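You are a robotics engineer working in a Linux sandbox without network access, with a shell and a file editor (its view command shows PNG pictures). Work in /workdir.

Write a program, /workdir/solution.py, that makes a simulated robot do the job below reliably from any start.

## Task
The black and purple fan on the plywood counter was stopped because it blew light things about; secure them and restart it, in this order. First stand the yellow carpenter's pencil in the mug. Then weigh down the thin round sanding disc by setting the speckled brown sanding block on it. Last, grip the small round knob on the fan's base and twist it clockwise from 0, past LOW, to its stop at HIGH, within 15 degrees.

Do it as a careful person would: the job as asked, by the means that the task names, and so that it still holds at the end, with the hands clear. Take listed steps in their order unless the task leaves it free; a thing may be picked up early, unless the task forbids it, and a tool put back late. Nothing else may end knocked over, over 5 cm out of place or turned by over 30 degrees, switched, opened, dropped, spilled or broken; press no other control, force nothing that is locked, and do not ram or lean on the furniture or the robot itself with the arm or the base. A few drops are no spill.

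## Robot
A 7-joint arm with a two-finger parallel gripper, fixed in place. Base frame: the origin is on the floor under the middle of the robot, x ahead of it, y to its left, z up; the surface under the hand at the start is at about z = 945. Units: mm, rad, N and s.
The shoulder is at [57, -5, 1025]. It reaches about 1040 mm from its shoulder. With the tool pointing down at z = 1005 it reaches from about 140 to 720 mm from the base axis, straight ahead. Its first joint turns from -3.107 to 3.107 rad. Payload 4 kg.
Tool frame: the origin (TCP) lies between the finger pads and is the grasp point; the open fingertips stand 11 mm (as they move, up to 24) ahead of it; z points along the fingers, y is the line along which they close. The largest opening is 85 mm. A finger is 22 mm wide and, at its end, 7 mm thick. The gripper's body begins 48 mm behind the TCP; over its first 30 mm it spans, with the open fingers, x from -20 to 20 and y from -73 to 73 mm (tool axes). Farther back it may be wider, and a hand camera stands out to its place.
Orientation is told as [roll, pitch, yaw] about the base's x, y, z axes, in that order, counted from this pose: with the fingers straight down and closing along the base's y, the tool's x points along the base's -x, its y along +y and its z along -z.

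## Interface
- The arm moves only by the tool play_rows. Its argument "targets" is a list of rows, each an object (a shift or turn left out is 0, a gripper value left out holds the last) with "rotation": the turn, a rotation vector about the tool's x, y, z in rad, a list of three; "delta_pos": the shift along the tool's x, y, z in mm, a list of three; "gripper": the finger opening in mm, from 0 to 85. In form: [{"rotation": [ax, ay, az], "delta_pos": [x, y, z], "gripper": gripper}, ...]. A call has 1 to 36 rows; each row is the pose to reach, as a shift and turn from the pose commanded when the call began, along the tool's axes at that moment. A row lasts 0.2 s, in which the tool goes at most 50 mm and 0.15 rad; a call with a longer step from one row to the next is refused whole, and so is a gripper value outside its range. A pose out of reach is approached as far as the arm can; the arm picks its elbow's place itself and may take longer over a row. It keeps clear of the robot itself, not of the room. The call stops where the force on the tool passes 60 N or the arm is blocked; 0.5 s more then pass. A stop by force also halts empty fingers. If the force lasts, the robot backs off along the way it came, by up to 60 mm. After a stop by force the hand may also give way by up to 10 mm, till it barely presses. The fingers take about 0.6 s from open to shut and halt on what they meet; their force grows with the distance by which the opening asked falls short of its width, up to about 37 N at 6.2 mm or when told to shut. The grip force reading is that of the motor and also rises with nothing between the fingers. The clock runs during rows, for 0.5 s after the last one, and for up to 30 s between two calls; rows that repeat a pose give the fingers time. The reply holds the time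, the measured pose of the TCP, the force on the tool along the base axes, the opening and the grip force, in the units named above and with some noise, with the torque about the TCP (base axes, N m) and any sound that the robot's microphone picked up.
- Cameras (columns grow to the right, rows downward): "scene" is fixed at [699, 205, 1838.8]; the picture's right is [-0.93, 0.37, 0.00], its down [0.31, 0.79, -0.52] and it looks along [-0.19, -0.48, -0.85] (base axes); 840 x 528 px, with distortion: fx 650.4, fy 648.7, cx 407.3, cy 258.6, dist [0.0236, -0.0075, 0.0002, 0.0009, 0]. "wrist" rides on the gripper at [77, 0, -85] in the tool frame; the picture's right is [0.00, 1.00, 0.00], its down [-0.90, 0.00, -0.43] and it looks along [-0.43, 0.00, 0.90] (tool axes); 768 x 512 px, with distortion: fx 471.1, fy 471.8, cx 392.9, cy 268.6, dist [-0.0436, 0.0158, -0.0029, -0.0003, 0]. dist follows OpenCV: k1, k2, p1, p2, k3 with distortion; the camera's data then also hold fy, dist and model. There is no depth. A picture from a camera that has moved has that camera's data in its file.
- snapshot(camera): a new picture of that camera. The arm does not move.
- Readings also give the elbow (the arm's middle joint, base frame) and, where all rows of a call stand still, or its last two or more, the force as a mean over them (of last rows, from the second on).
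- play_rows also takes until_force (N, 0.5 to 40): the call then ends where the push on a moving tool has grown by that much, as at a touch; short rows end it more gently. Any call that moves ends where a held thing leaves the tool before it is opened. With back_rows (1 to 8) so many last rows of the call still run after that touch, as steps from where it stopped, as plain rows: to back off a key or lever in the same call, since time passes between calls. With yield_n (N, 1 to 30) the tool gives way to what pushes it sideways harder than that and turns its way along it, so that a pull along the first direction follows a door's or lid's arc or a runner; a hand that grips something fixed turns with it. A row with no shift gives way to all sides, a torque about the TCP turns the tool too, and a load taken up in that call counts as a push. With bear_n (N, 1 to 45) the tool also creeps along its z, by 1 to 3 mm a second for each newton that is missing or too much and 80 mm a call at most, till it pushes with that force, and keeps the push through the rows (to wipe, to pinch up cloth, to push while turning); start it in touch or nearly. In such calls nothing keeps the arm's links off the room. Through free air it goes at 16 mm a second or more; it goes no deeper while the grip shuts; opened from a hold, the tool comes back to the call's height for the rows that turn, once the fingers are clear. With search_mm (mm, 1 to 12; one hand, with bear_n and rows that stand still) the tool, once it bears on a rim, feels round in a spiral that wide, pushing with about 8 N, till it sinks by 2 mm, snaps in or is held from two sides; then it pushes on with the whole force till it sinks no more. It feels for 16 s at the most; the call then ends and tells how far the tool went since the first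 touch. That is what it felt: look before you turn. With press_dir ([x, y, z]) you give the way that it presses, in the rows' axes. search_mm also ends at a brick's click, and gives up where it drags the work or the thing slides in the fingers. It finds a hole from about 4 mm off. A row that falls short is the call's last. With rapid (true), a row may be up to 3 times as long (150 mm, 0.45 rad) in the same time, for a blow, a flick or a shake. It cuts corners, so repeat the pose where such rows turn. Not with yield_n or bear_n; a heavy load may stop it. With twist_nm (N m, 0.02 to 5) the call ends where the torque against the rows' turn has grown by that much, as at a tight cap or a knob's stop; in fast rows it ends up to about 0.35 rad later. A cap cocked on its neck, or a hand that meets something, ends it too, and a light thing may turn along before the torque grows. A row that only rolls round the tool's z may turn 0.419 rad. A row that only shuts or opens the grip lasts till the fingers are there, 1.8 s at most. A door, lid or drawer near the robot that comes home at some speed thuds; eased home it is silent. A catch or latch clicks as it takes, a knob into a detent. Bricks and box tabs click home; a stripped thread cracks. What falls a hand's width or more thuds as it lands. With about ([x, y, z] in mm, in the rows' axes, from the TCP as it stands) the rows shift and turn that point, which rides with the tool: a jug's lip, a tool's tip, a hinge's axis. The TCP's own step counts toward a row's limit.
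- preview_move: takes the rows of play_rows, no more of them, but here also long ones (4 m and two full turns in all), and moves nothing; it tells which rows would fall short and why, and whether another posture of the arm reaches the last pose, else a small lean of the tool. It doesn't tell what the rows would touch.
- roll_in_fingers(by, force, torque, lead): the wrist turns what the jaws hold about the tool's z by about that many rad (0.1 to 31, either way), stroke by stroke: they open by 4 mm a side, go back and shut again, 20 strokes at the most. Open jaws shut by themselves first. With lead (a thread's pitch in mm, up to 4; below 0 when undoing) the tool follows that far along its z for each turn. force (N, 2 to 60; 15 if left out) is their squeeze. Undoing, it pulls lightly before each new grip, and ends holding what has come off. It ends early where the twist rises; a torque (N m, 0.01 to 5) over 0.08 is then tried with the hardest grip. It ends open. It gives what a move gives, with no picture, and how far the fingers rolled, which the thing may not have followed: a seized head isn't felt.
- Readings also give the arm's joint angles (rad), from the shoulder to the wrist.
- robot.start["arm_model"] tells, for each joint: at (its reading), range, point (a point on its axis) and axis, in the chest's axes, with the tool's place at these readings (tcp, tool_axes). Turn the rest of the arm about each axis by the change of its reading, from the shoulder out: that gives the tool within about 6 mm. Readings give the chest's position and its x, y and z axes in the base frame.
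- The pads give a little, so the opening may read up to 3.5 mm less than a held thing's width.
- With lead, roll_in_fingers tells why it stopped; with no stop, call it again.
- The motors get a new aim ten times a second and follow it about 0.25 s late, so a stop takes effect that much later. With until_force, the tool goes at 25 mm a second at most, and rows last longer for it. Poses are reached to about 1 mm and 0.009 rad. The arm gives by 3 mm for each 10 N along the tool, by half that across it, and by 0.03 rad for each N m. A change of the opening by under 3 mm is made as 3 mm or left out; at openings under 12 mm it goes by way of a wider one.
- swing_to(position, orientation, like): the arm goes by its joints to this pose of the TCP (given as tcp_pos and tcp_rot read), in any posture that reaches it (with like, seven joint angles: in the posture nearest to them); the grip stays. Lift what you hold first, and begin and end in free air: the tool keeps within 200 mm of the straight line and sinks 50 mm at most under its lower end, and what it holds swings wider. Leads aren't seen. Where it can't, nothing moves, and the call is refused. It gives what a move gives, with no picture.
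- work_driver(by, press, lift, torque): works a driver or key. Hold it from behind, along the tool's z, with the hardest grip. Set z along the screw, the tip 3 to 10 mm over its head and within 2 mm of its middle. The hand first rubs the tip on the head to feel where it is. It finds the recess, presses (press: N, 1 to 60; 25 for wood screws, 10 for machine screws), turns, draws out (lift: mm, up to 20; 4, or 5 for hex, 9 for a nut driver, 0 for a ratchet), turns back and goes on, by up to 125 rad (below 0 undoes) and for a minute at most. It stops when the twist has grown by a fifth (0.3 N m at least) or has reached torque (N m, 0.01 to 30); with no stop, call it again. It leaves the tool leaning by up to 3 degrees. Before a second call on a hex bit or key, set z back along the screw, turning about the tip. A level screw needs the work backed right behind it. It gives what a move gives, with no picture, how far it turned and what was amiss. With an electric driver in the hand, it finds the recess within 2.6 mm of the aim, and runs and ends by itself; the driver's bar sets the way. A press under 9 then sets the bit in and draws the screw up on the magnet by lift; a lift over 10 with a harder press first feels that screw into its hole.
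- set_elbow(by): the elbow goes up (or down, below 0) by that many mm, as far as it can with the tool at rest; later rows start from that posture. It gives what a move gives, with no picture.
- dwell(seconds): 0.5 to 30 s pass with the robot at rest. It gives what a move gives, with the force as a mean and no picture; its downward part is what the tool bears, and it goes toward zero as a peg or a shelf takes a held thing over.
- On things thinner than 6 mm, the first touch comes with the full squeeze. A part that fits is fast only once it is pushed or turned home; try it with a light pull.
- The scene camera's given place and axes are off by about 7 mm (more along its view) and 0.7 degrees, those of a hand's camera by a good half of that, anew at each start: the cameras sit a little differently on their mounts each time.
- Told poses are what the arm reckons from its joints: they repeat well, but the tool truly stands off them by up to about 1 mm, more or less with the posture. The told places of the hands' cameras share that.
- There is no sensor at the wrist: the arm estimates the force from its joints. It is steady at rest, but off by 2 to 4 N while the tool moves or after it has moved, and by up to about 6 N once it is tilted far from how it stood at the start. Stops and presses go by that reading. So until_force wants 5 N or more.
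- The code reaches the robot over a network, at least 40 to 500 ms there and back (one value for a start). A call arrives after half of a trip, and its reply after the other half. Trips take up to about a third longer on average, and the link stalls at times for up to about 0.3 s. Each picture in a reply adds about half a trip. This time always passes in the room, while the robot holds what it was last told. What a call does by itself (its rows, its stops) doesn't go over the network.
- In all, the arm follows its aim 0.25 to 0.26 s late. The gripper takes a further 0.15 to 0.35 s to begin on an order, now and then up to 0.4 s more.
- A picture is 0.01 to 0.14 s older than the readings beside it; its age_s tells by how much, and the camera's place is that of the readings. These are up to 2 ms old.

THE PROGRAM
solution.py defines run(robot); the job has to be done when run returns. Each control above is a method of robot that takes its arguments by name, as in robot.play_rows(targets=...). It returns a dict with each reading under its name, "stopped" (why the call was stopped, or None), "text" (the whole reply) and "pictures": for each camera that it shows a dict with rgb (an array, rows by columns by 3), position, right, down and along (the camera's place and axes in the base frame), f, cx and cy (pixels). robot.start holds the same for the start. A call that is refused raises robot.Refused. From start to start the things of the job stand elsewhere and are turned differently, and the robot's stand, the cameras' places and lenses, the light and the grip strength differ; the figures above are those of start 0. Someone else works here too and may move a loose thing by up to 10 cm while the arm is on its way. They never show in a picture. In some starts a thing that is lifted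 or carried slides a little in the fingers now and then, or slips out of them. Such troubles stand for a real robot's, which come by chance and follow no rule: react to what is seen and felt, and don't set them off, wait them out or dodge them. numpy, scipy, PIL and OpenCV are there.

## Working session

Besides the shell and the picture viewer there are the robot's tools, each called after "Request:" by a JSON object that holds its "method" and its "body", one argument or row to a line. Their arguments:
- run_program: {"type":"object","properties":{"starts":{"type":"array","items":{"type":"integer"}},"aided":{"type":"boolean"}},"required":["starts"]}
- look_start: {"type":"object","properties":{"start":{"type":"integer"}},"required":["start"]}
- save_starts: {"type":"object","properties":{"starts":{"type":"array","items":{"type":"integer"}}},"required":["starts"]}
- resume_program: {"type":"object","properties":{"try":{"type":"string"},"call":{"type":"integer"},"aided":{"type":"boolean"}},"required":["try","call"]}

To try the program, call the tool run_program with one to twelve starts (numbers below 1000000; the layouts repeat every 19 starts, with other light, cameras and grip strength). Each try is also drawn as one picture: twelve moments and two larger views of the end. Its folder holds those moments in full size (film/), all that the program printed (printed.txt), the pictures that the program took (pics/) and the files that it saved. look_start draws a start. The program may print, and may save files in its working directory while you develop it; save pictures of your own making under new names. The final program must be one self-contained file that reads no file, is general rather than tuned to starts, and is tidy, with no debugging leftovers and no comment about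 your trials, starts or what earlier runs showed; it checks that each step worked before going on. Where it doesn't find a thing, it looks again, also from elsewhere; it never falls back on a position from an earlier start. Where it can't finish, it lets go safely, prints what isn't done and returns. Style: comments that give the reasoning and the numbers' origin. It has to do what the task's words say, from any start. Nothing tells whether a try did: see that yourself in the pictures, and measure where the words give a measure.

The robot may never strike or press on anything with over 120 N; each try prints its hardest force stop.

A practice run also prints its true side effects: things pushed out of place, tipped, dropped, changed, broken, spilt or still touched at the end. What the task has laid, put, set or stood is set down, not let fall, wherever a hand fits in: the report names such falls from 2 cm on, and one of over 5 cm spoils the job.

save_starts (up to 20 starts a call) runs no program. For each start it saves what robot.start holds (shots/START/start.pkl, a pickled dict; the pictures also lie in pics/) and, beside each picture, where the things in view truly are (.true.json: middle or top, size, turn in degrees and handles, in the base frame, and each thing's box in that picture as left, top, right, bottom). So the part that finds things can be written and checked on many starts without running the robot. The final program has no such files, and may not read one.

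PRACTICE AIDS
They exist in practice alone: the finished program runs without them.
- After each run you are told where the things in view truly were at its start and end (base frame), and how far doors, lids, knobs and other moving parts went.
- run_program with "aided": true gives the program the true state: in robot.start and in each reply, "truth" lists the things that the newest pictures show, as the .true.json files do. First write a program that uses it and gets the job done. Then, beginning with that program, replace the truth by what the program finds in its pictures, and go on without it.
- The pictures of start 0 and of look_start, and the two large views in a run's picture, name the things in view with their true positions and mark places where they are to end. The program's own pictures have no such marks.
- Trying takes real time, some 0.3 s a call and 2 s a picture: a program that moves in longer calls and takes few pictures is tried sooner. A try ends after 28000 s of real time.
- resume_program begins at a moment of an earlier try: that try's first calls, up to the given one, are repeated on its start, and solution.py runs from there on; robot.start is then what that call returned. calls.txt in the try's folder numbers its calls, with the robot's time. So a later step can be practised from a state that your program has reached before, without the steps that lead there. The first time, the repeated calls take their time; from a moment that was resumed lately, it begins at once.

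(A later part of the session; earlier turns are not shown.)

View /workdir/runs/014_start80/film.png

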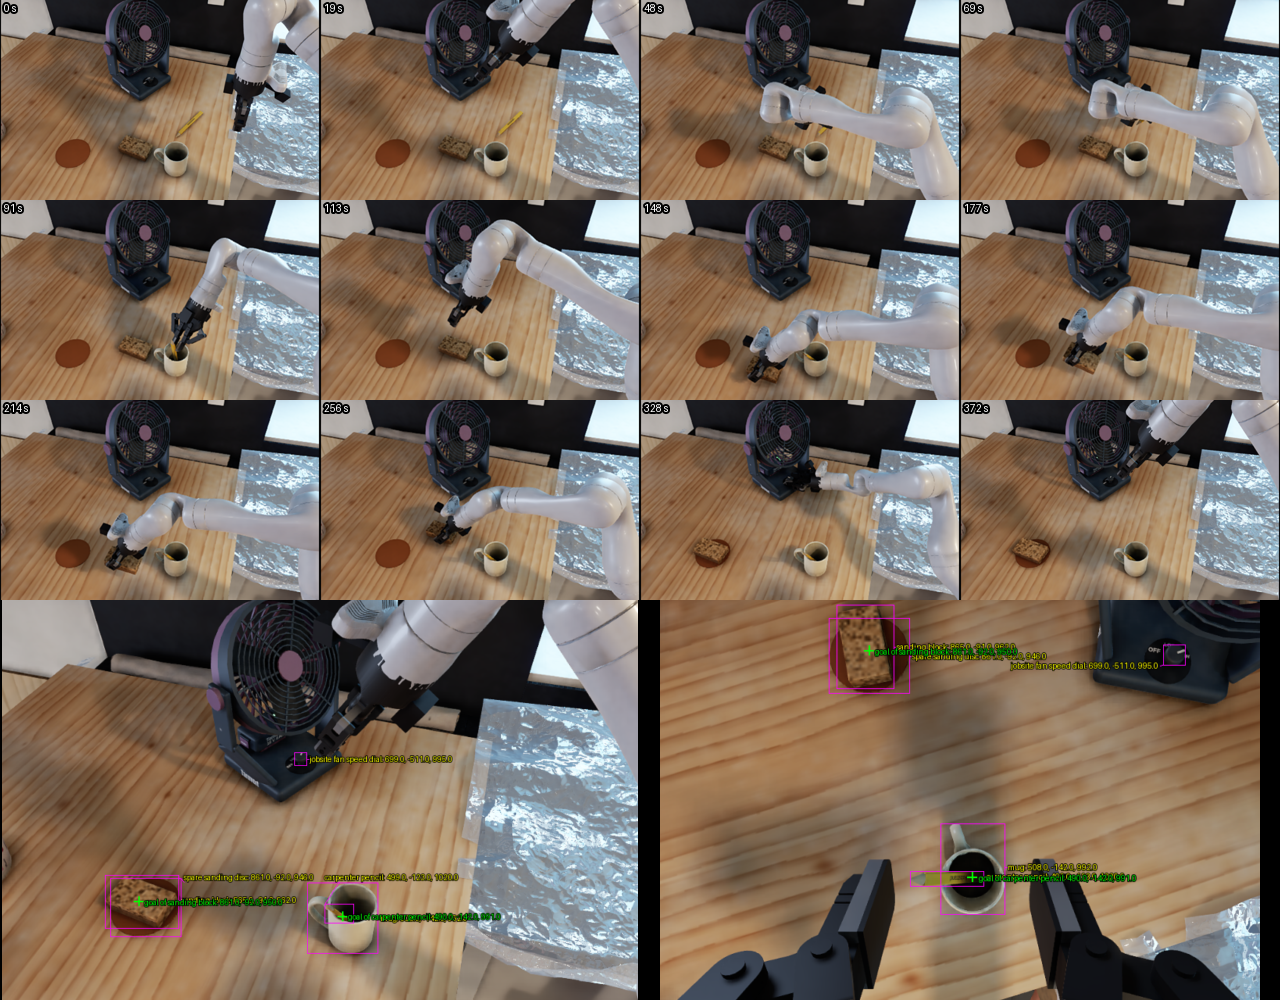

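```bash
cd /workdir && wc -l src/*.py && cat src/a_base.py src/b_vision.py
```

```text
  108 src/a_base.py
  324 src/b_vision.py
  218 src/c_arm.py
  110 src/d_plan.py
  442 src/e_job.py
 1202 total
"""Stand the pencil in the mug, set the sanding block on the disc, turn the fan to HIGH.

The scene camera tells roughly where things are. The wrist camera measures each
one again just before the hand acts on it, and checks the result afterwards.
Units are mm, rad, N and s; places are in the base frame unless said otherwise.
"""
import functools
import heapq
import itertools
from collections import namedtuple

import cv2
import numpy as np
from scipy.spatial import ConvexHull
from scipy.spatial.transform import Rotation

deg = np.radians
UP = np.array([0.0, 0.0, 1.0])

COUNTER = 945.0                                 # height of the counter, as given

# Sizes of the things, measured on them.
PENCIL = np.array([150.0, 15.0, 7.0])           # the yellow part
PENCIL_POINT = 22.0                             # bare wood and lead beyond it, at one end
BLOCK = np.array([110.0, 62.0, 30.0])
DISC_RADIUS, DISC_THICKNESS = 62.5, 2.0
MUG_RADIUS, MUG_BORE, MUG_HEIGHT, MUG_FLOOR = 39.0, 35.0, 95.0, 8.0
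MUG_HANDLE, MUG_HANDLE_TOP = 77.0, 80.0         # how far out the handle goes, and how high
PAD_SIDE = 37.5, 5.45                           # the light strip on the side of a finger's pad

# The fan, in its own axes: from the counter under the knob, x to its back, y to the left.
FAN_BASE, FAN_MIDDLE = np.array([196.0, 192.0, 30.0]), 62.0
FAN_PIVOT, FAN_HUB = np.array([58.0, 0.0, 256.0]), np.array([20.0, 0.0, 275.0])
FAN_RADIUS, FAN_TILT = 141.0, deg(27)           # the head leans back by this much
KNOB_WAIST, KNOB_TOP = 54.0, 57.0               # heights
POINTER, POINTER_MIDDLE = (11.0, 3.5), 8.0      # the white bar on the knob, and its way from the axis
POINTER_AT_HIGH = deg(-60)                      # it is at +60 degrees at 0, and at 0 at LOW

# Where a thing is: the middle of its footprint, and the heading of its length,
# of the mug's handle or of the fan's back.
Spot = namedtuple("Spot", "at yaw")
Pose = namedtuple("Pose", "p R")                # TCP, and the tool's axes as columns
# The pencil in the tool frame: the point that is pinched, its direction in the
# plane of the pads, and its length from there to the far end of the yellow part.
Hold = namedtuple("Hold", "pinch angle length")


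class Unfinished(Exception):
    """The job can't go on; the message says why."""


class Slipped(Exception):
    """What the hand held has left the fingers."""


# ---------------------------------------------------------------- geometry

def heading(angle):
    angle = np.asarray(angle, float)
    return np.stack([np.cos(angle), np.sin(angle), np.zeros_like(angle)], -1)


def pad_direction(angle):
    """A direction in the plane of the pads, counted from the tool's x toward its z."""
    return heading(angle)[..., [0, 2, 1]]


def bearing(v):
    return np.arctan2(v[1], v[0])


def wrap(angle, period=2 * np.pi):
    return (angle + period / 2) % period - period / 2


def turn(vector):
    return Rotation.from_rotvec(vector).as_matrix()


def turn_between(a, b):
    """Rotation vector that takes the axes a to the axes b, told in the axes a."""
    return Rotation.from_matrix(a.T @ b).as_rotvec()


def place(points, spot):
    """Points given in a thing's own axes, in the base frame."""
    return np.asarray(points, float) @ turn(spot.yaw * UP).T + spot.at


def tool_axes(azimuth, lean):
    """Fingers that close level and lean from straight down toward the azimuth.

    The camera is on the azimuth's side: on top of the hand if the lean is
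    positive, under it if it is negative.
    """
    x = np.cos(lean) * heading(azimuth) + np.sin(lean) * UP
    z = np.sin(lean) * heading(azimuth) - np.cos(lean) * UP
    return np.column_stack([x, np.cross(z, x), z])


def backed(pose, by):
    return Pose(pose.p - by * pose.R[:, 2], pose.R)


def raised(pose, by):
    return Pose(pose.p + by * UP, pose.R)


# ---------------------------------------------------------------- pictures

CAMERA_PLACE = np.array([77.0, 0.0, -85.0])     # the wrist camera in the tool frame, as given
CAMERA_PITCH = np.arctan2(0.43, 0.90)           # its view leans toward the fingers
SPHERE = np.array([v / np.linalg.norm(v) for v in itertools.product((-1, 0, 1), repeat=3) if any(v)])


def ramp(x, zero, one):
    return np.clip((x - zero) / (one - zero), 0, 1)


def blur(image, sigma):
    return cv2.GaussianBlur(image.astype(np.float32), (0, 0), sigma)


class Picture:
    """A camera picture, as layers that tell how much each pixel looks like each thing."""

    def __init__(self, data, shift=0.0, hidden=()):
        """shift corrects the camera's place; hidden lists balls that block its view."""
        self.place = np.array(data["position"]) + shift
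        self.axes = np.array([data["right"], data["down"], data["along"]])
        self.focal = np.array([data["f"], data.get("fy", data["f"])])
        self.centre = np.array([data["cx"], data["cy"]])
        self.lens = data.get("dist", np.zeros(5))

        blocked = np.zeros(data["rgb"].shape[:2], np.uint8)
        for *middle, radius in hidden:
            rim = self.pixels(middle + (radius + 3) * SPHERE)
            if np.isfinite(rim).all():
                cv2.fillConvexPoly(blocked, cv2.convexHull(rim.astype(np.int32)), 1)

        # Logarithms, less those of the plywood, don't depend on exposure or colour cast.
        # Grain and shadows change "light" and "warm", but leave "green" alone.
        r, g, b = np.log(blur(data["rgb"], 1) + 6).transpose(2, 0, 1)
        tone = np.array([g, r - b, 2 * g - r - b])
        wood = (r - b > 0.25) & (g > 3.6) & (tone[2] > -0.05) & (blocked == 0)
        tone -= np.median(tone[:, wood] if wood.any() else tone.reshape(3, -1), axis=1)[:, None, None]
        tone[:, blocked > 0] = np.nan
        light, warm, green = tone
        # Each ramp runs from the shade of the surroundings to that of the thing.
        self.layers = {
            "light": light,
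            "green": green,
            "wood": ramp(np.abs(warm), 0.4, 0.25) * ramp(np.abs(green), 0.14, 0.07) * ramp(light, -1.3, -0.8),
            "pencil": ramp(green, 0.1, 0.65) * ramp(warm, -0.2, 0.1),
            "block": (ramp(self.speckle(data["rgb"]), 0.012, 0.028) * ramp(warm, -0.2, 0.0)
                      * ramp(green, -0.03, 0.13) * ramp(green, 0.4, 0.25)),
            "disc": ramp(warm, 0.2, 0.7) * ramp(green, -0.6, -0.35) * ramp(green, 0.35, 0.2),
            "mug": ramp(green - warm, -0.1, 0.7) * ramp(light, -1.4, -0.7),
            "fan": ramp(light, 0.2, -0.5) * ramp(warm, -0.1, -0.6),
            "purple": ramp(green, -0.1, -0.35) * ramp(warm, 0.1, -0.15),
        }

    def speckle(self, rgb):
        """Contrast along its weakest direction: high on specks, low on grain and plain edges."""
        per_mm = self.focal[0] * max(-self.axes[2, 2], 0.5) / max(self.place[2] - COUNTER - BLOCK[2], 100)
        dy, dx = np.gradient(blur(np.log(rgb[..., 1] + 6.0), max(0.6, per_mm)) * max(1, per_mm))
        xx, xy, yy = (blur(part, max(1.5, 2.5 * per_mm)) for part in (dx * dx, dx * dy, dy * dy))
        return blur(np.sqrt(np.maximum((xx + yy) / 2 - np.hypot((xx - yy) / 2, xy), 0)), 3 * per_mm)

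    def pixels(self, points):
        """Where points appear; NaN for those behind the camera or far outside its view."""
        own = (points - self.place) @ self.axes.T
        x, y = np.moveaxis(own[..., :2] / np.maximum(own[..., 2:], 1e-3), -1, 0)
        r2 = np.where(x * x + y * y < 2.5, x * x + y * y, np.nan)
        k1, k2, p1, p2, k3 = self.lens
        gain = 1 + r2 * (k1 + r2 * (k2 + r2 * k3)) + 2 * (p1 * y + p2 * x)
        return np.stack([x * gain + p2 * r2, y * gain + p1 * r2], -1) * self.focal + self.centre

    def read(self, layer, points):
        """A layer's values at a table of points; NaN where the camera doesn't see them."""
        where = np.nan_to_num(self.pixels(points), nan=-9).astype(np.float32)
        return np.vstack([cv2.remap(self.layers[layer], where[row:row + 30000], None, cv2.INTER_LINEAR,
                                    borderValue=np.nan) for row in range(0, len(where), 30000)])

    def step(self, layer, points, normals, reach):
        """How much a layer falls from reach mm inside an outline to as far outside."""
        return self.read(layer, points - reach * normals) - self.read(layer, points + reach * normals)


# ---------------------------------------------------------------- fitting shapes to pictures

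def mean_seen(values, share=0.5):
    """Mean of each row over what is seen, which shrinks where that is less than the share."""
    return np.nansum(values, -1) / np.maximum(np.isfinite(values).sum(-1), share * values.shape[-1])


def ring(radius, count=40):
    """Points round a circle, and their outward normals."""
    normals = heading(np.arange(count) * 2 * np.pi / count)
    return radius * normals, normals


def frame(length, width, corner, spacing, middle=0.0):
    """Points along the sides of a rectangle, short of its corners, and their outward normals."""
    points, normals = [], []
    for side, (out, along) in enumerate(2 * [(length / 2, width / 2), (width / 2, length / 2)]):
        normal, tangent = heading([side * np.pi / 2, (side + 1) * np.pi / 2])
        for offset in np.linspace(corner - along, along - corner, max(3, int(2 * along / spacing))):
            points.append(out * normal + offset * tangent)
            normals.append(normal)
    return np.array(points) + [middle, 0, 0], np.array(normals)


def grid(*ranges):
    return np.stack(np.meshgrid(*ranges, indexing="ij"), -1).reshape(-1, len(ranges)).astype(float)


def climb(fit, guesses, step, reaches):
    """Improve the best guess on ever finer grids round it; step scales a grid to its reach."""
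    guess = guesses[fit(guesses, reaches[0]).argmax()]
    offsets = grid(*[(-2, -1, 0, 1, 2) if size else (0,) for size in step]) * step
    for reach in reaches:
        guesses = guess + offsets * reach
        scores = fit(guesses, reach)
        guess = guesses[scores >= scores.max() - 0.01 * abs(scores.max())].mean(axis=0)
    return guess


def spread(points, guesses, origin=COUNTER):
    """Points in a thing's own axes, for each guess (x, y, yaw) of where it is."""
    x, y, yaw = guesses.T[..., None]
    u, v, w = np.moveaxis(points, -1, 0)
    return np.stack(np.broadcast_arrays(x + u * np.cos(yaw) - v * np.sin(yaw),
                                        y + u * np.sin(yaw) + v * np.cos(yaw), w + origin), -1)


def fill(picture, layer, points, guesses):
    return mean_seen(picture.read(layer, spread(points, guesses)))


def speckled_top(picture, guesses, reach):
    top = np.vstack([frame(*BLOCK[:2] * size, 0, 12)[0] for size in (0.3, 0.7)]) + BLOCK[2] * UP
    return fill(picture, "block", top, guesses)


def light_rim(picture, guesses, reach):
    rim, outward = ring(MUG_BORE + 1.5)
    rim, inside = (picture.read("light", spread(rim + MUG_HEIGHT * UP - inward * outward, guesses))
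                   for inward in (0, 2 + 2 * reach))
    return np.maximum(mean_seen(np.tanh(2 * (rim - inside))), 0)


def head_with_hub(picture, guesses, reach):
    face = turn([0, FAN_TILT - np.pi / 2, 0]).T
    return (fill(picture, "fan", ring(110, 12)[0] @ face + FAN_PIVOT, guesses)
            * (0.5 + fill(picture, "purple", ring(14, 6)[0] @ face + FAN_HUB, guesses)))


# For each thing: the outline of its foot, and its height; the turn after which it looks the
# same; the radius of a ring in its own colour; how coarse a search may be, in mm; its least
# score when it is in full view; and a mark that tells it from other things of its colour.
Look = namedtuple("Look", "outline height period core reach least mark", defaults=(None,))
LOOKS = {"pencil": Look(frame(*PENCIL[:2], 2, 5), PENCIL[2], np.pi, 4, 5.0, 0.3),
         "block": Look(frame(*BLOCK[:2], 4, 4), BLOCK[2], np.pi, 20, 7.0, 0.12, speckled_top),
         "disc": Look(ring(DISC_RADIUS), DISC_THICKNESS, 0, 48, 7.0, 0.3),
         "mug": Look(ring(MUG_RADIUS), MUG_HEIGHT, 0, 36, 4.0, 0.07, light_rim),
         "fan": Look(frame(*FAN_BASE[:2], 18, 8, FAN_MIDDLE), FAN_BASE[2], 2 * np.pi, 25, 10.0, 0.2, head_with_hub)}


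def outline_steps(name, picture, guesses, reach):
    """How much the thing's layer falls across its outline, at each point and for each guess."""
    look = LOOKS[name]
    points, normals = spread(look.outline[0], guesses), spread(look.outline[1], guesses * [0, 0, 1], 0)
    # The outline runs along the foot of a side that faces the camera, else along its top.
    points[..., 2] += look.height * (((picture.place - points) * normals).sum(-1) < 0)
    return picture.step(name, points, normals, reach)


def score(name, picture, guesses, reach, marked=True):
    """How well the thing fits at each guess, from 0 to about 1. What isn't seen counts as 0."""
    scores, mark = mean_seen(outline_steps(name, picture, guesses, reach), 1), LOOKS[name].mark
    return scores * mark(picture, guesses, reach) if mark and marked else scores


def best_fit(name, picture, middle, radius, yaw=None):
    """The best guess for the named thing within the radius of the middle, and its score.

    A thing whose yaw is about known needs no mark to be told from others.
    """
    look = LOOKS[name]
    fit = functools.partial(score, name, picture, marked=yaw is None)
    steps = np.arange(-radius, radius + 1, 1.3 * look.reach)
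    places = grid(steps, steps, [0])
    places = places[np.linalg.norm(places, axis=1) <= radius] + [*middle[:2], 0]
    # Only places that show the thing's colour, with plywood round them, are worth the whole search.
    promise = (fill(picture, name, ring(look.core, 8)[0] + look.height * UP, places)
               * ramp(fill(picture, "wood", ring(120, 12)[0], places), 0.0, 0.3))
    yaws = np.arange(0, look.period or 0.1, deg(7.5)) if yaw is None else yaw + deg(np.arange(-15, 16, 5))
    count = np.clip((promise > 0.1).sum(), 50, 48000 // len(yaws))
    guesses = [places[np.argsort(-promise)[:count]] + [0, 0, angle] for angle in yaws]
    scores = np.concatenate([fit(part, look.reach) for part in guesses])
    guesses, peaks = np.vstack(guesses), []
    for _ in range(4):
        guess = guesses[scores.argmax()]
        scores[np.linalg.norm(guesses - guess, axis=1) < 2.5 * look.reach] = -1
        pixel = np.linalg.norm(picture.place - [*guess[:2], COUNTER]) / picture.focal[0]
        reaches = np.geomspace(look.reach, max(1.5 * pixel, look.reach / 4), 5)
        peaks.append(climb(fit, guess[None], [0.5, 0.5, 0.01 * bool(look.period)], reaches))
    scores = fit(np.array(peaks), 0.6 * look.reach)
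    return peaks[scores.argmax()], scores.max()


def find(name, picture, middle, radius, share=0.9, yaw=None):
    """Where the named thing is; None unless it shows, with that share of its outline."""
    guess, fit = best_fit(name, picture, middle, radius, yaw)
    shown = np.isfinite(outline_steps(name, picture, guess[None], 1)).mean()
    if shown < share or fit < LOOKS[name].least * shown:
        return None
    x, y, yaw = guess
    if name == "mug":
        # The handle is a pale bar with plywood beside it. One that hides behind the mug scores half.
        guesses, bar = grid([x], [y], deg(np.arange(0, 360, 5))), grid((50, 56, 62, 68), [0], [MUG_HANDLE_TOP])
        on, left, right = (fill(picture, "mug", bar + [0, side, 0], guesses) for side in (0, 15, -15))
        yaw = guesses[(on - (left + right) / 4).argmax(), 2]
    return Spot(np.array([x, y, COUNTER]), yaw)


def find_pointer(picture, fan):
    """The knob's axis and the heading of the white bar on its top; None if that doesn't show."""
    points, normals = frame(*POINTER, 1.0, 1.2, POINTER_MIDDLE)
    ends = np.abs(normals[:, 0]) > 0.5

    def fit(guesses, reach):
        outline = spread(points + KNOB_TOP * UP, guesses), spread(normals, guesses * [0, 0, 1], 0)
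        step = np.tanh(picture.step("light", *outline, reach))
        return 0.7 * mean_seen(step[:, ~ends], 1) + 0.3 * mean_seen(step[:, ends], 1)

    near = np.arange(-12, 12.1, 1.0)
    guesses = grid(near, near, deg(np.arange(-78, 79, 6))) + [*fan.at[:2], fan.yaw]
    guess = climb(fit, guesses, [0.4, 0.4, 0.04], (1.6, 1.2, 0.9))
    return Spot(np.array([*guess[:2], COUNTER]), guess[2]) if fit(guess[None], 1.4)[0] > 0.65 else None


def find_standing_pencil(picture, mug):
    """The heading of a pencil that leans from inside the mug over its rim; None if there is none."""
    guesses, scores = grid([mug.at[0]], [mug.at[1]], deg(np.arange(0, 360, 4))), 0
    for slope in deg([50, 58, 66, 74]):
        inside, above = (fill(picture, "pencil", np.outer(np.arange(first, last, 4), pad_direction(slope))
                              + [MUG_BORE - 3, 0, MUG_HEIGHT], guesses) for first, last in ((-40, -10), (0, 30)))
        scores = np.maximum(scores, np.sqrt(inside * above))
    return bearing((scores > 0.8 * scores.max()) @ heading(guesses[:, 2])) if scores.max() > 0.55 else None


def find_held_pencil(picture, tool, hold, width):
    """How the pencil now lies between the fingers; None if it doesn't show.

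    It can only slide and turn in the plane of the pads. In each row of the
    picture its apparent width tells how far it is from the camera.
    """
    camera = (picture.place - tool.p) @ tool.R
    rays = pad_direction(deg(np.arange(122, 84, -0.25)))        # from the fingertips to the picture's top
    across = np.linspace(-14, 14, 281)                          # at 100 mm from the camera
    rows = picture.place + (100 * rays[:, None] + np.outer(across - 0.7 * camera[1], [0, 1, 0])) @ tool.R.T
    green, middle = picture.read("green", rows), np.abs(across) < 3
    slope = np.gradient(np.nan_to_num(green), axis=1)
    apparent = (across[np.where(across > 2, slope, 0).argmin(axis=1)]
                - across[np.where(across < -2, slope, 0).argmax(axis=1)])
    start = camera * [1, 0, 1] - hold.pinch
    points = start + rays * (100 * width / np.maximum(apparent, 1))[:, None]
    yellow = np.flatnonzero(np.median(picture.read("pencil", rows)[:, middle], axis=1) > 0.3)
    if len(yellow) < 20:
        return None
    angle = np.median(np.arctan2(points[:, 2], points[:, 0])[yellow[len(yellow) // 3:]])
    on_line = yellow[np.abs(np.cross(points[yellow], pad_direction(angle))[:, 1]) < 12]
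    if len(on_line) < 15:
        return None
    length = np.median(points[on_line[-5:]] @ pad_direction(angle)) + 2
    cut_off = np.isnan(green[on_line[-1]:][:6, middle]).any()
    return Hold(hold.pinch, angle, max(length, hold.length) if cut_off else length)


def camera_error(picture, tool, opening):
    """How far the wrist camera is off its told place, in the tool frame.

    The light side of each finger's pad shows at a known place in the tool frame.
    """
    tip = fingertip(opening)
    points, normals = frame(*PAD_SIDE, 1.0, 2.0)
    points, normals = points[:, ::-1] + [11, opening / 2 + 4.85, tip - PAD_SIDE[0] / 2], normals[:, ::-1]
    # Toward the tip the strip stands against the background, which may be of any shade.
    backed_by_finger = (points[:, 2] < tip - 12) | (normals[:, 1] < -0.5)
    points, normals = (np.vstack([part[backed_by_finger], part[backed_by_finger] * [1, -1, 1]])
                       for part in (points, normals))
    ends = np.abs(normals[:, 2]) > 0.5

    def fit(errors, reach):
        outline = tool.p + (points - errors[:, None]) @ tool.R.T
        step = np.tanh(picture.step("light", outline, normals @ tool.R.T, reach))
        return mean_seen(step[:, ~ends], 0.8) + 0.3 * mean_seen(step[:, ends], 1)

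    return climb(fit, grid(*3 * [np.arange(-18, 19, 1.6)]), np.full(3, 0.8), (1.2, 0.9, 0.7, 0.5))


class Eyes:
    """Takes the pictures, and learns where the wrist camera really sits."""

    def __init__(self, robot, arm):
        self.robot, self.arm = robot, arm
        camera, tool = self.camera_pose(robot.start["pictures"]["wrist"]), arm.pose
        self.mount = Pose((camera.p - tool.p) @ tool.R, tool.R.T @ camera.R)
        self.errors = []

    @staticmethod
    def camera_pose(data):
        return Pose(np.array(data["position"]), np.array([data["right"], data["down"], data["along"]]).T)

    def snap(self, camera):
        return self.robot.snapshot(camera=camera)["pictures"][camera]

    def wrist(self, hide=True):
        """A new picture from the hand, by default with the hand and its load blanked; and the tool's pose."""
        data = self.snap("wrist")
        camera = self.camera_pose(data)
        R = camera.R @ self.mount.R.T
        tool = Pose(camera.p - R @ self.mount.p, R)
        if len(self.errors) < 5 and not self.arm.holds:
            self.errors.append(camera_error(Picture(data), tool, self.arm.opening))
        balls = self.arm.balls() if hide else np.zeros((0, 4))
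        hidden = np.c_[tool.p + balls[:, :3] @ R.T, balls[:, 3]]
        return Picture(data, R @ np.median(self.errors, axis=0), hidden), tool
```

```bash
cd /workdir && cat src/c_arm.py src/d_plan.py
```

```text
# ---------------------------------------------------------------- clearance

def fingertip(opening):
    """How far the fingertips stand ahead of the TCP.

    They swing on 57 mm links: 24 mm when nearly shut, 11 mm when fully open.
    """
    return 24.0 - 0.93 * (57.0 - np.sqrt(57.0 ** 2 - (opening / 2 - 5.0) ** 2))


def hand_balls(opening):
    """Balls (x, y, z, radius in the tool frame) that fill the hand's measured outline."""
    tip, pad = fingertip(opening), opening / 2
    side = [(x, pad + 3.5, tip - 4, 4) for x in (-7, 0, 7)]
    side += [(x, pad + 7, tip - back, 7) for x in (-5, 5) for back in (18, 30)]
    side += [(x, pad + 21, tip - 46, 10) for x in (-5, 5)]            # finger joint
    side += [(0, 55 + pad / 6, z, 13) for z in (tip - 70, tip - 92)]  # knuckle
    side += [(0, 22, z, 22) for z in (-70, -92)]                      # palm
    side += [(-42, 6, z, 17) for z in (-94, -108)]                    # box opposite the camera
    side += [(79, 10, -100, 18), (58, 28, -153, 20)]                  # camera, sensor bar
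    side = np.array(side, float)
    stem = [(0, 0, -z, 39) for z in (130, 165, 200)] + [(0, 0, -z, 52) for z in (240, 275, 310)]
    return np.vstack([side, side * [1, -1, 1, 1], stem])


def outside(excess):
    """Distance from a solid, given by how much a point exceeds each of its half sizes."""
    return np.linalg.norm(np.maximum(excess, 0), axis=1) + np.minimum(excess.max(axis=1), 0)


def box_gap(points, middle, half):
    return outside(np.abs(points - middle) - half)


def drum_gap(points, middle, axis, radius, half):
    along = (points - middle) @ axis
    across = np.linalg.norm(points - middle - along[:, None] * axis, axis=1)
    return outside(np.c_[across - radius, np.abs(along) - half])


def gap_to(name, spot, points):
    """Distance of each point from the named thing."""
    own = (points - spot.at) @ turn(spot.yaw * UP)
    if name == "block":
        return box_gap(own, BLOCK * UP / 2, BLOCK / 2)
    if name == "mug":
        return np.minimum(drum_gap(own, MUG_HEIGHT / 2 * UP, UP, MUG_RADIUS, MUG_HEIGHT / 2),
                          box_gap(own, [MUG_HANDLE - 20, 0, 55], [20, 8, 33]))
    if name == "pencil":                        # the part over the mug's rim; it leans along x
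        return box_gap(own, [42, 0, 125], [22, 14, 30])
    own[:, 1] = np.abs(own[:, 1])               # the fan is symmetrical
    axis = np.array([np.cos(FAN_TILT), 0.0, -np.sin(FAN_TILT)])
    return np.min([drum_gap(own, FAN_PIVOT + 8 * axis, axis, FAN_RADIUS, 48),
                   box_gap(own, [60, 0, 17], [102, 100, 18]),         # base
                   box_gap(own, [22, 107, 62], [42, 15, 30]),         # yoke, which spreads upward
                   box_gap(own, [40, 130, 120], [38, 20, 32]),
                   box_gap(own, [55, 150, 215], [32, 18, 68])], axis=0)


# ---------------------------------------------------------------- the arm

class Arm:
    """Moves the hand, and works out which postures reach a pose."""

    LEVEL = np.diag([-1.0, 1.0, -1.0])          # the tool's axes at roll = pitch = yaw = 0

    def __init__(self, robot):
        self.robot = robot
        self.reading = robot.start
        self.aim = self.pose                    # rows count from the commanded pose
        model, chest = robot.start["arm_model"], np.array(robot.start["chest position"])
        self.zero = np.array(model["at"])
        self.points = np.array(model["point"]) + chest
        self.axes = np.array(model["axis"])
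        self.tool = Pose(model["tcp"] + chest, np.array(model["tool_axes"]).T)
        self.shoulder = np.append(self.points[0, :2], self.points[1, 2])
        self.upper, self.fore, self.hand = np.linalg.norm(
            np.diff([*self.points[1::2], self.tool.p], axis=0), axis=1)
        self.limit = np.array(model["range"])[:, 1]
        self.load = np.zeros((0, 4))            # balls that fill what the hand holds

    @property
    def pose(self):
        R = Rotation.from_euler("xyz", self.reading["tcp_rot"]).as_matrix() @ self.LEVEL
        return Pose(np.array(self.reading["tcp_pos"], float), R)

    @property
    def joints(self):
        return np.array(self.reading["joint angles"], float)

    @property
    def opening(self):
        return self.reading["grip_width"]

    @property
    def holds(self):
        return len(self.load) > 0

    def balls(self):
        return np.vstack([hand_balls(self.opening), self.load])

    def skeleton(self, postures):
        """For each posture: the TCP, the tool's axes and a point on each joint."""
        postures = np.atleast_2d(postures)
        R, shift, points = np.tile(np.eye(3), (len(postures), 1, 1)), 0.0, []
        for axis, point, angles in zip(self.axes, self.points, (postures - self.zero).T):
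            points.append(R @ point + shift)
            R = R @ turn(angles[:, None] * axis)
            shift = points[-1] - R @ point
        return R @ self.tool.p + shift, R @ self.tool.R, np.stack(points, 1)

    def postures(self, pose):
        """The two elbow-up postures at this pose (wrist bent either way), or None."""
        wrist = pose.p - self.hand * pose.R[:, 2] - self.shoulder
        cosine = (wrist @ wrist - self.upper ** 2 - self.fore ** 2) / (2 * self.upper * self.fore)
        if not np.cos(self.limit[3] - 0.08) < cosine < np.cos(0.3):
            return None
        elbow, swivel = np.arccos(cosine), bearing(wrist)
        lift = (np.arctan2(np.hypot(*wrist[:2]), wrist[2])
                - np.arctan2(self.fore * np.sin(elbow), self.upper + self.fore * cosine))
        # With all joints at zero the tool points up, turned by half a turn.
        M = (turn(swivel * UP) @ turn([0, lift + elbow, 0])).T @ pose.R @ np.diag([-1.0, -1.0, 1.0])
        first, last = -np.arctan2(M[1, 2], M[0, 2]), -np.arctan2(M[2, 1], -M[2, 0])
        bend = np.arccos(np.clip(M[2, 2], -1, 1))
        return np.array([[swivel, lift, 0, elbow, first, bend, last],
                         [swivel, lift, 0, elbow, wrap(first + np.pi), -bend, wrap(last + np.pi)]])

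    def track(self, poses):
        """Postures in which to run through these poses, with their strain; or None."""
        both = [self.postures(pose) for pose in poses]
        if any(pair is None for pair in both):
            return None
        best = None
        for joints in np.unwrap(both, axis=0).transpose(1, 0, 2):
            # A post stands behind the robot on its left; the elbow may not lean far that way.
            swivel, lift = joints[0, :2]
            if (np.abs(joints) > self.limit - 0.1).any() or (lift < 0 and self.upper * np.sin(lift) * np.sin(swivel) > 80):
                continue
            # Strain: twisted wrist joints, a straight wrist, a stretched elbow.
            strain = ((np.abs(joints[:, [4, 6]]).max(axis=0) / 2.5) ** 4).sum()
            strain += max(0, 1 - np.abs(joints[:, 5]).min() / 0.35)
            strain += max(0, 1.5 - joints[:, 3].min() / 0.4)
            if best is None or strain < best[1]:
                best = joints, strain
        return best

    def _take(self, reading, aim):
        self.reading = reading
        reached = not reading["stopped"] and np.linalg.norm(self.pose.p - aim.p) < 8
        self.aim = aim if reached else self.pose
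        if self.holds and (self.opening < 4 or "left the tool" in str(reading["stopped"])):
            self.load = self.load[:0]
            raise Slipped
        return reached

    def follow(self, poses, opening=None, **guards):
        """Run through the poses, a row each; tells whether the last one was reached."""
        for first in range(0, len(poses), 36):
            part, rows = poses[first:first + 36], []
            for pose in part:
                rows.append({"rotation": turn_between(self.aim.R, pose.R).tolist(),
                             "delta_pos": ((pose.p - self.aim.p) @ self.aim.R).tolist()})
                if opening is not None:
                    rows[-1]["gripper"] = float(opening)
            if not self._take(self.robot.play_rows(targets=rows, **guards), part[-1]):
                return False
        return True

    def move(self, pose, step=25.0, **guards):
        """Go straight to the pose, by at most step mm a row; a turn counts 250 mm for each rad."""
        (p, R), twist = self.aim, turn_between(self.aim.R, pose.R)
        rows = int(max(np.linalg.norm(pose.p - p), 250 * np.linalg.norm(twist)) / step) + 1
        return self.follow([Pose(p + t * (pose.p - p), R @ turn(t * twist))
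                            for t in np.arange(1, rows + 1) / rows], **guards)

    def ease(self, by):
        """Rise out of a touch. In free air the reading is the commanded pose again."""
        self.move(raised(self.aim, by), step=5)
        self.aim = self.pose

    def touch(self, pose, force):
        """Go down toward the pose till something bears; tells whether it did.

        The force is only an estimate, so a stop counts once it comes twice at the same place.
        """
        last = np.inf
        for _ in range(4):
            if self.move(pose, step=2.5, until_force=force):
                return False
            if abs(self.pose.p[2] - last) < 3:
                break
            last = self.pose.p[2]
            self.ease(4)
        return True

    def grip(self, opening):
        """Set the fingers and wait for them; gives the opening that they reach."""
        if opening:
            self.load = self.load[:0]
        self.follow([self.aim] * 4, opening)
        return self.opening

    def swing(self, joints, pose=None):
        """Go to this posture by the joints; tells whether it got there."""
        pose = pose or Pose(*(part[0] for part in self.skeleton(joints)[:2]))
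        angles = Rotation.from_matrix(pose.R @ self.LEVEL).as_euler("xyz")
        try:
            return self._take(self.robot.swing_to(position=pose.p.tolist(), orientation=angles.tolist(),
                                                  like=joints.tolist()), pose)
        except self.robot.Refused:
            # Trace the same path by rows. All joints together turn by 0.1 rad a row at most, and
            # those at the shoulder by half that, which keeps within a row's limits at full reach.
            change = np.abs(joints - self.joints)
            count = int((change.sum() + 1.5 * change[:4].sum()) / 0.1) + 3
            path = [Pose(*pair) for pair in zip(*self.skeleton(np.linspace(self.joints, joints, count))[:2])]
            return self.follow(path[1:-1] + [pose]) and np.abs(joints - self.joints).max() < 1


# ---------------------------------------------------------------- planning

# One way to do a step: the poses that the hand runs through (it swings to the
# first), the balls that fill it on the way, how much it is disliked, and its settings.
Way = namedtuple("Way", "poses balls cost how", defaults=(0.0, None))


class Planner:
    """Chooses among ways to do a step, and takes the hand there without touching anything."""

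    def __init__(self, arm, spots, middle):
        self.arm = arm
        self.spots = spots                      # where each thing was last seen
        self.middle = middle                    # of the loose things, roughly
        self.home = (arm.shoulder + arm.pose.p) / 2
        self.pencil_lean = None                 # heading of the pencil, once it is in the mug

    def radial(self, point):
        return bearing(point - self.arm.shoulder)

    def obstacles(self):
        """What stands up from the counter; a lying pencil and the disc pass under the hand."""
        things = {name: self.spots[name] for name in ("fan", "mug", "block") if name in self.spots}
        if self.pencil_lean is not None and "mug" in things:
            things["pencil"] = Spot(things["mug"].at, self.pencil_lean)
        return things

    def free_room(self):
        """Sides of the area known to be clear: 250 mm round the robot and the job's things."""
        middles = [self.arm.shoulder, self.home, self.middle, *(spot.at for spot in self.spots.values())]
        return ConvexHull(np.vstack([middle + ring(250, 12)[0] for middle in middles])[:, :2]).equations

    def gaps(self, postures, balls):
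        """Least clearance of the hand, filled by these balls, and the forearm from each obstacle."""
        p, R, points = self.arm.skeleton(postures)
        hand = p[:, None] + balls[:, :3] @ R.transpose(0, 2, 1)
        forearm = np.linspace(points[:, 3], points[:, 5], 6, axis=1)
        middles = np.concatenate([hand, forearm], axis=1).reshape(-1, 3)
        radii = np.tile(np.append(balls[:, 3], np.full(6, 52.0)), len(p))
        gaps = {name: gap_to(name, spot, middles) for name, spot in self.obstacles().items()}
        gaps["counter"] = middles[:, 2] - COUNTER
        sides = self.free_room()
        gaps["room"] = -(middles[:, :2] @ sides[:, :2].T + sides[:, 2]).max(axis=1)
        return {name: (gap - radii).min() for name, gap in gaps.items()}

    def rank(self, ways, ignore=(), least=4.0):
        """The ways that the arm can take, best first, as (cost, way, first posture)."""
        middle = np.mean([self.home, *(spot.at for spot in self.spots.values())], axis=0)
        ranked = []
        for way in ways:
            track = self.arm.track(way.poses)
            if track is None:
                continue
            joints, strain = track
            gap = min(gap for name, gap in self.gaps(joints, way.balls).items()
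                      if name not in (*ignore, "counter"))
            if gap >= least:
                stray = np.linalg.norm((backed(way.poses[-1], self.arm.hand).p - middle)[:2])
                cost = (way.cost + strain + 5 * max(0, 1 - gap / 30) ** 2 + max(0, stray - 300) / 150
                        + 0.08 * np.abs(joints[0] - self.arm.joints).max())
                ranked.append((cost, way, joints[0]))
        return sorted(ranked, key=lambda entry: entry[0])

    def is_free(self, start, end, wanted):
        """Whether the straight swing between two postures keeps the wanted clearances."""
        postures = np.linspace(start, end, int(np.abs(end - start).max() / 0.05) + 2)
        path = self.arm.skeleton(postures)[0]
        along = path[-1] - path[0]
        share = np.clip((path - path[0]) @ along / (along @ along + 1), 0, 1)
        aside = np.linalg.norm(path - path[0] - share[:, None] * along, axis=1)
        # Stay inside the bounds of swing_to, so that it has no cause for a detour of its own.
        if aside.max() > 170 or path[:, 2].min() < path[[0, -1], 2].min() - 35:
            return False
        return all(gap >= wanted[name] for name, gap in self.gaps(postures, self.arm.balls()).items())

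    def route(self, goal):
        """The shortest chain of free swings to a posture, over raised postures in between."""
        start, rng = self.arm.joints, np.random.default_rng(0)
        ends = [self.gaps(joints, self.arm.balls()) for joints in (start, goal)]
        wanted = {name: min(45, ends[0][name] - 3, ends[1][name] - 3) for name in ends[0]}
        vias = start + rng.uniform(-0.1, 1.1, (120, 7)) * (goal - start) + rng.normal(0, 0.15, (120, 7))
        vias[:, 1:4] = rng.uniform([-0.1, 0, 0.8], [0.6, 0, 2.3], (120, 3))
        lifts = np.outer([0.12, 0.25], np.eye(7)[1])                # the shoulder alone lifts the hand
        vias = np.vstack([vias, start - lifts, goal - lifts])
        vias = vias[(np.abs(vias) < self.arm.limit - 0.1).all(axis=1) & (self.arm.skeleton(vias)[0][:, 2] < 1380)]
        nodes = [start, goal, *(via for via in vias if self.is_free(via, via, wanted))]
        length = np.abs(np.array(nodes)[:, None] - nodes).max(axis=2) + 0.3
        queue, reached = [(0.0, 0.0, [0])], set()
        while queue:
            _, so_far, chain = heapq.heappop(queue)
            last = chain[-1]
            if last in reached or (last and not self.is_free(nodes[chain[-2]], nodes[last], wanted)):
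                continue
            if last == 1:
                return [nodes[index] for index in chain[1:]]
            reached.add(last)
            for index in set(range(len(nodes))) - reached:
                further = so_far + length[last, index]
                heapq.heappush(queue, (further + length[index, 1] * (index != 1), further, chain + [index]))
        return None

    def take(self, ways, **limits):
        """Go to the beginning of the best way that can be reached, and give that way."""
        for _, way, joints in self.rank(ways, **limits)[:8]:
            route = self.route(joints)
            if route and all(self.arm.swing(via) for via in route[:-1]) and self.arm.swing(joints, way.poses[0]):
                return way
        return None
```

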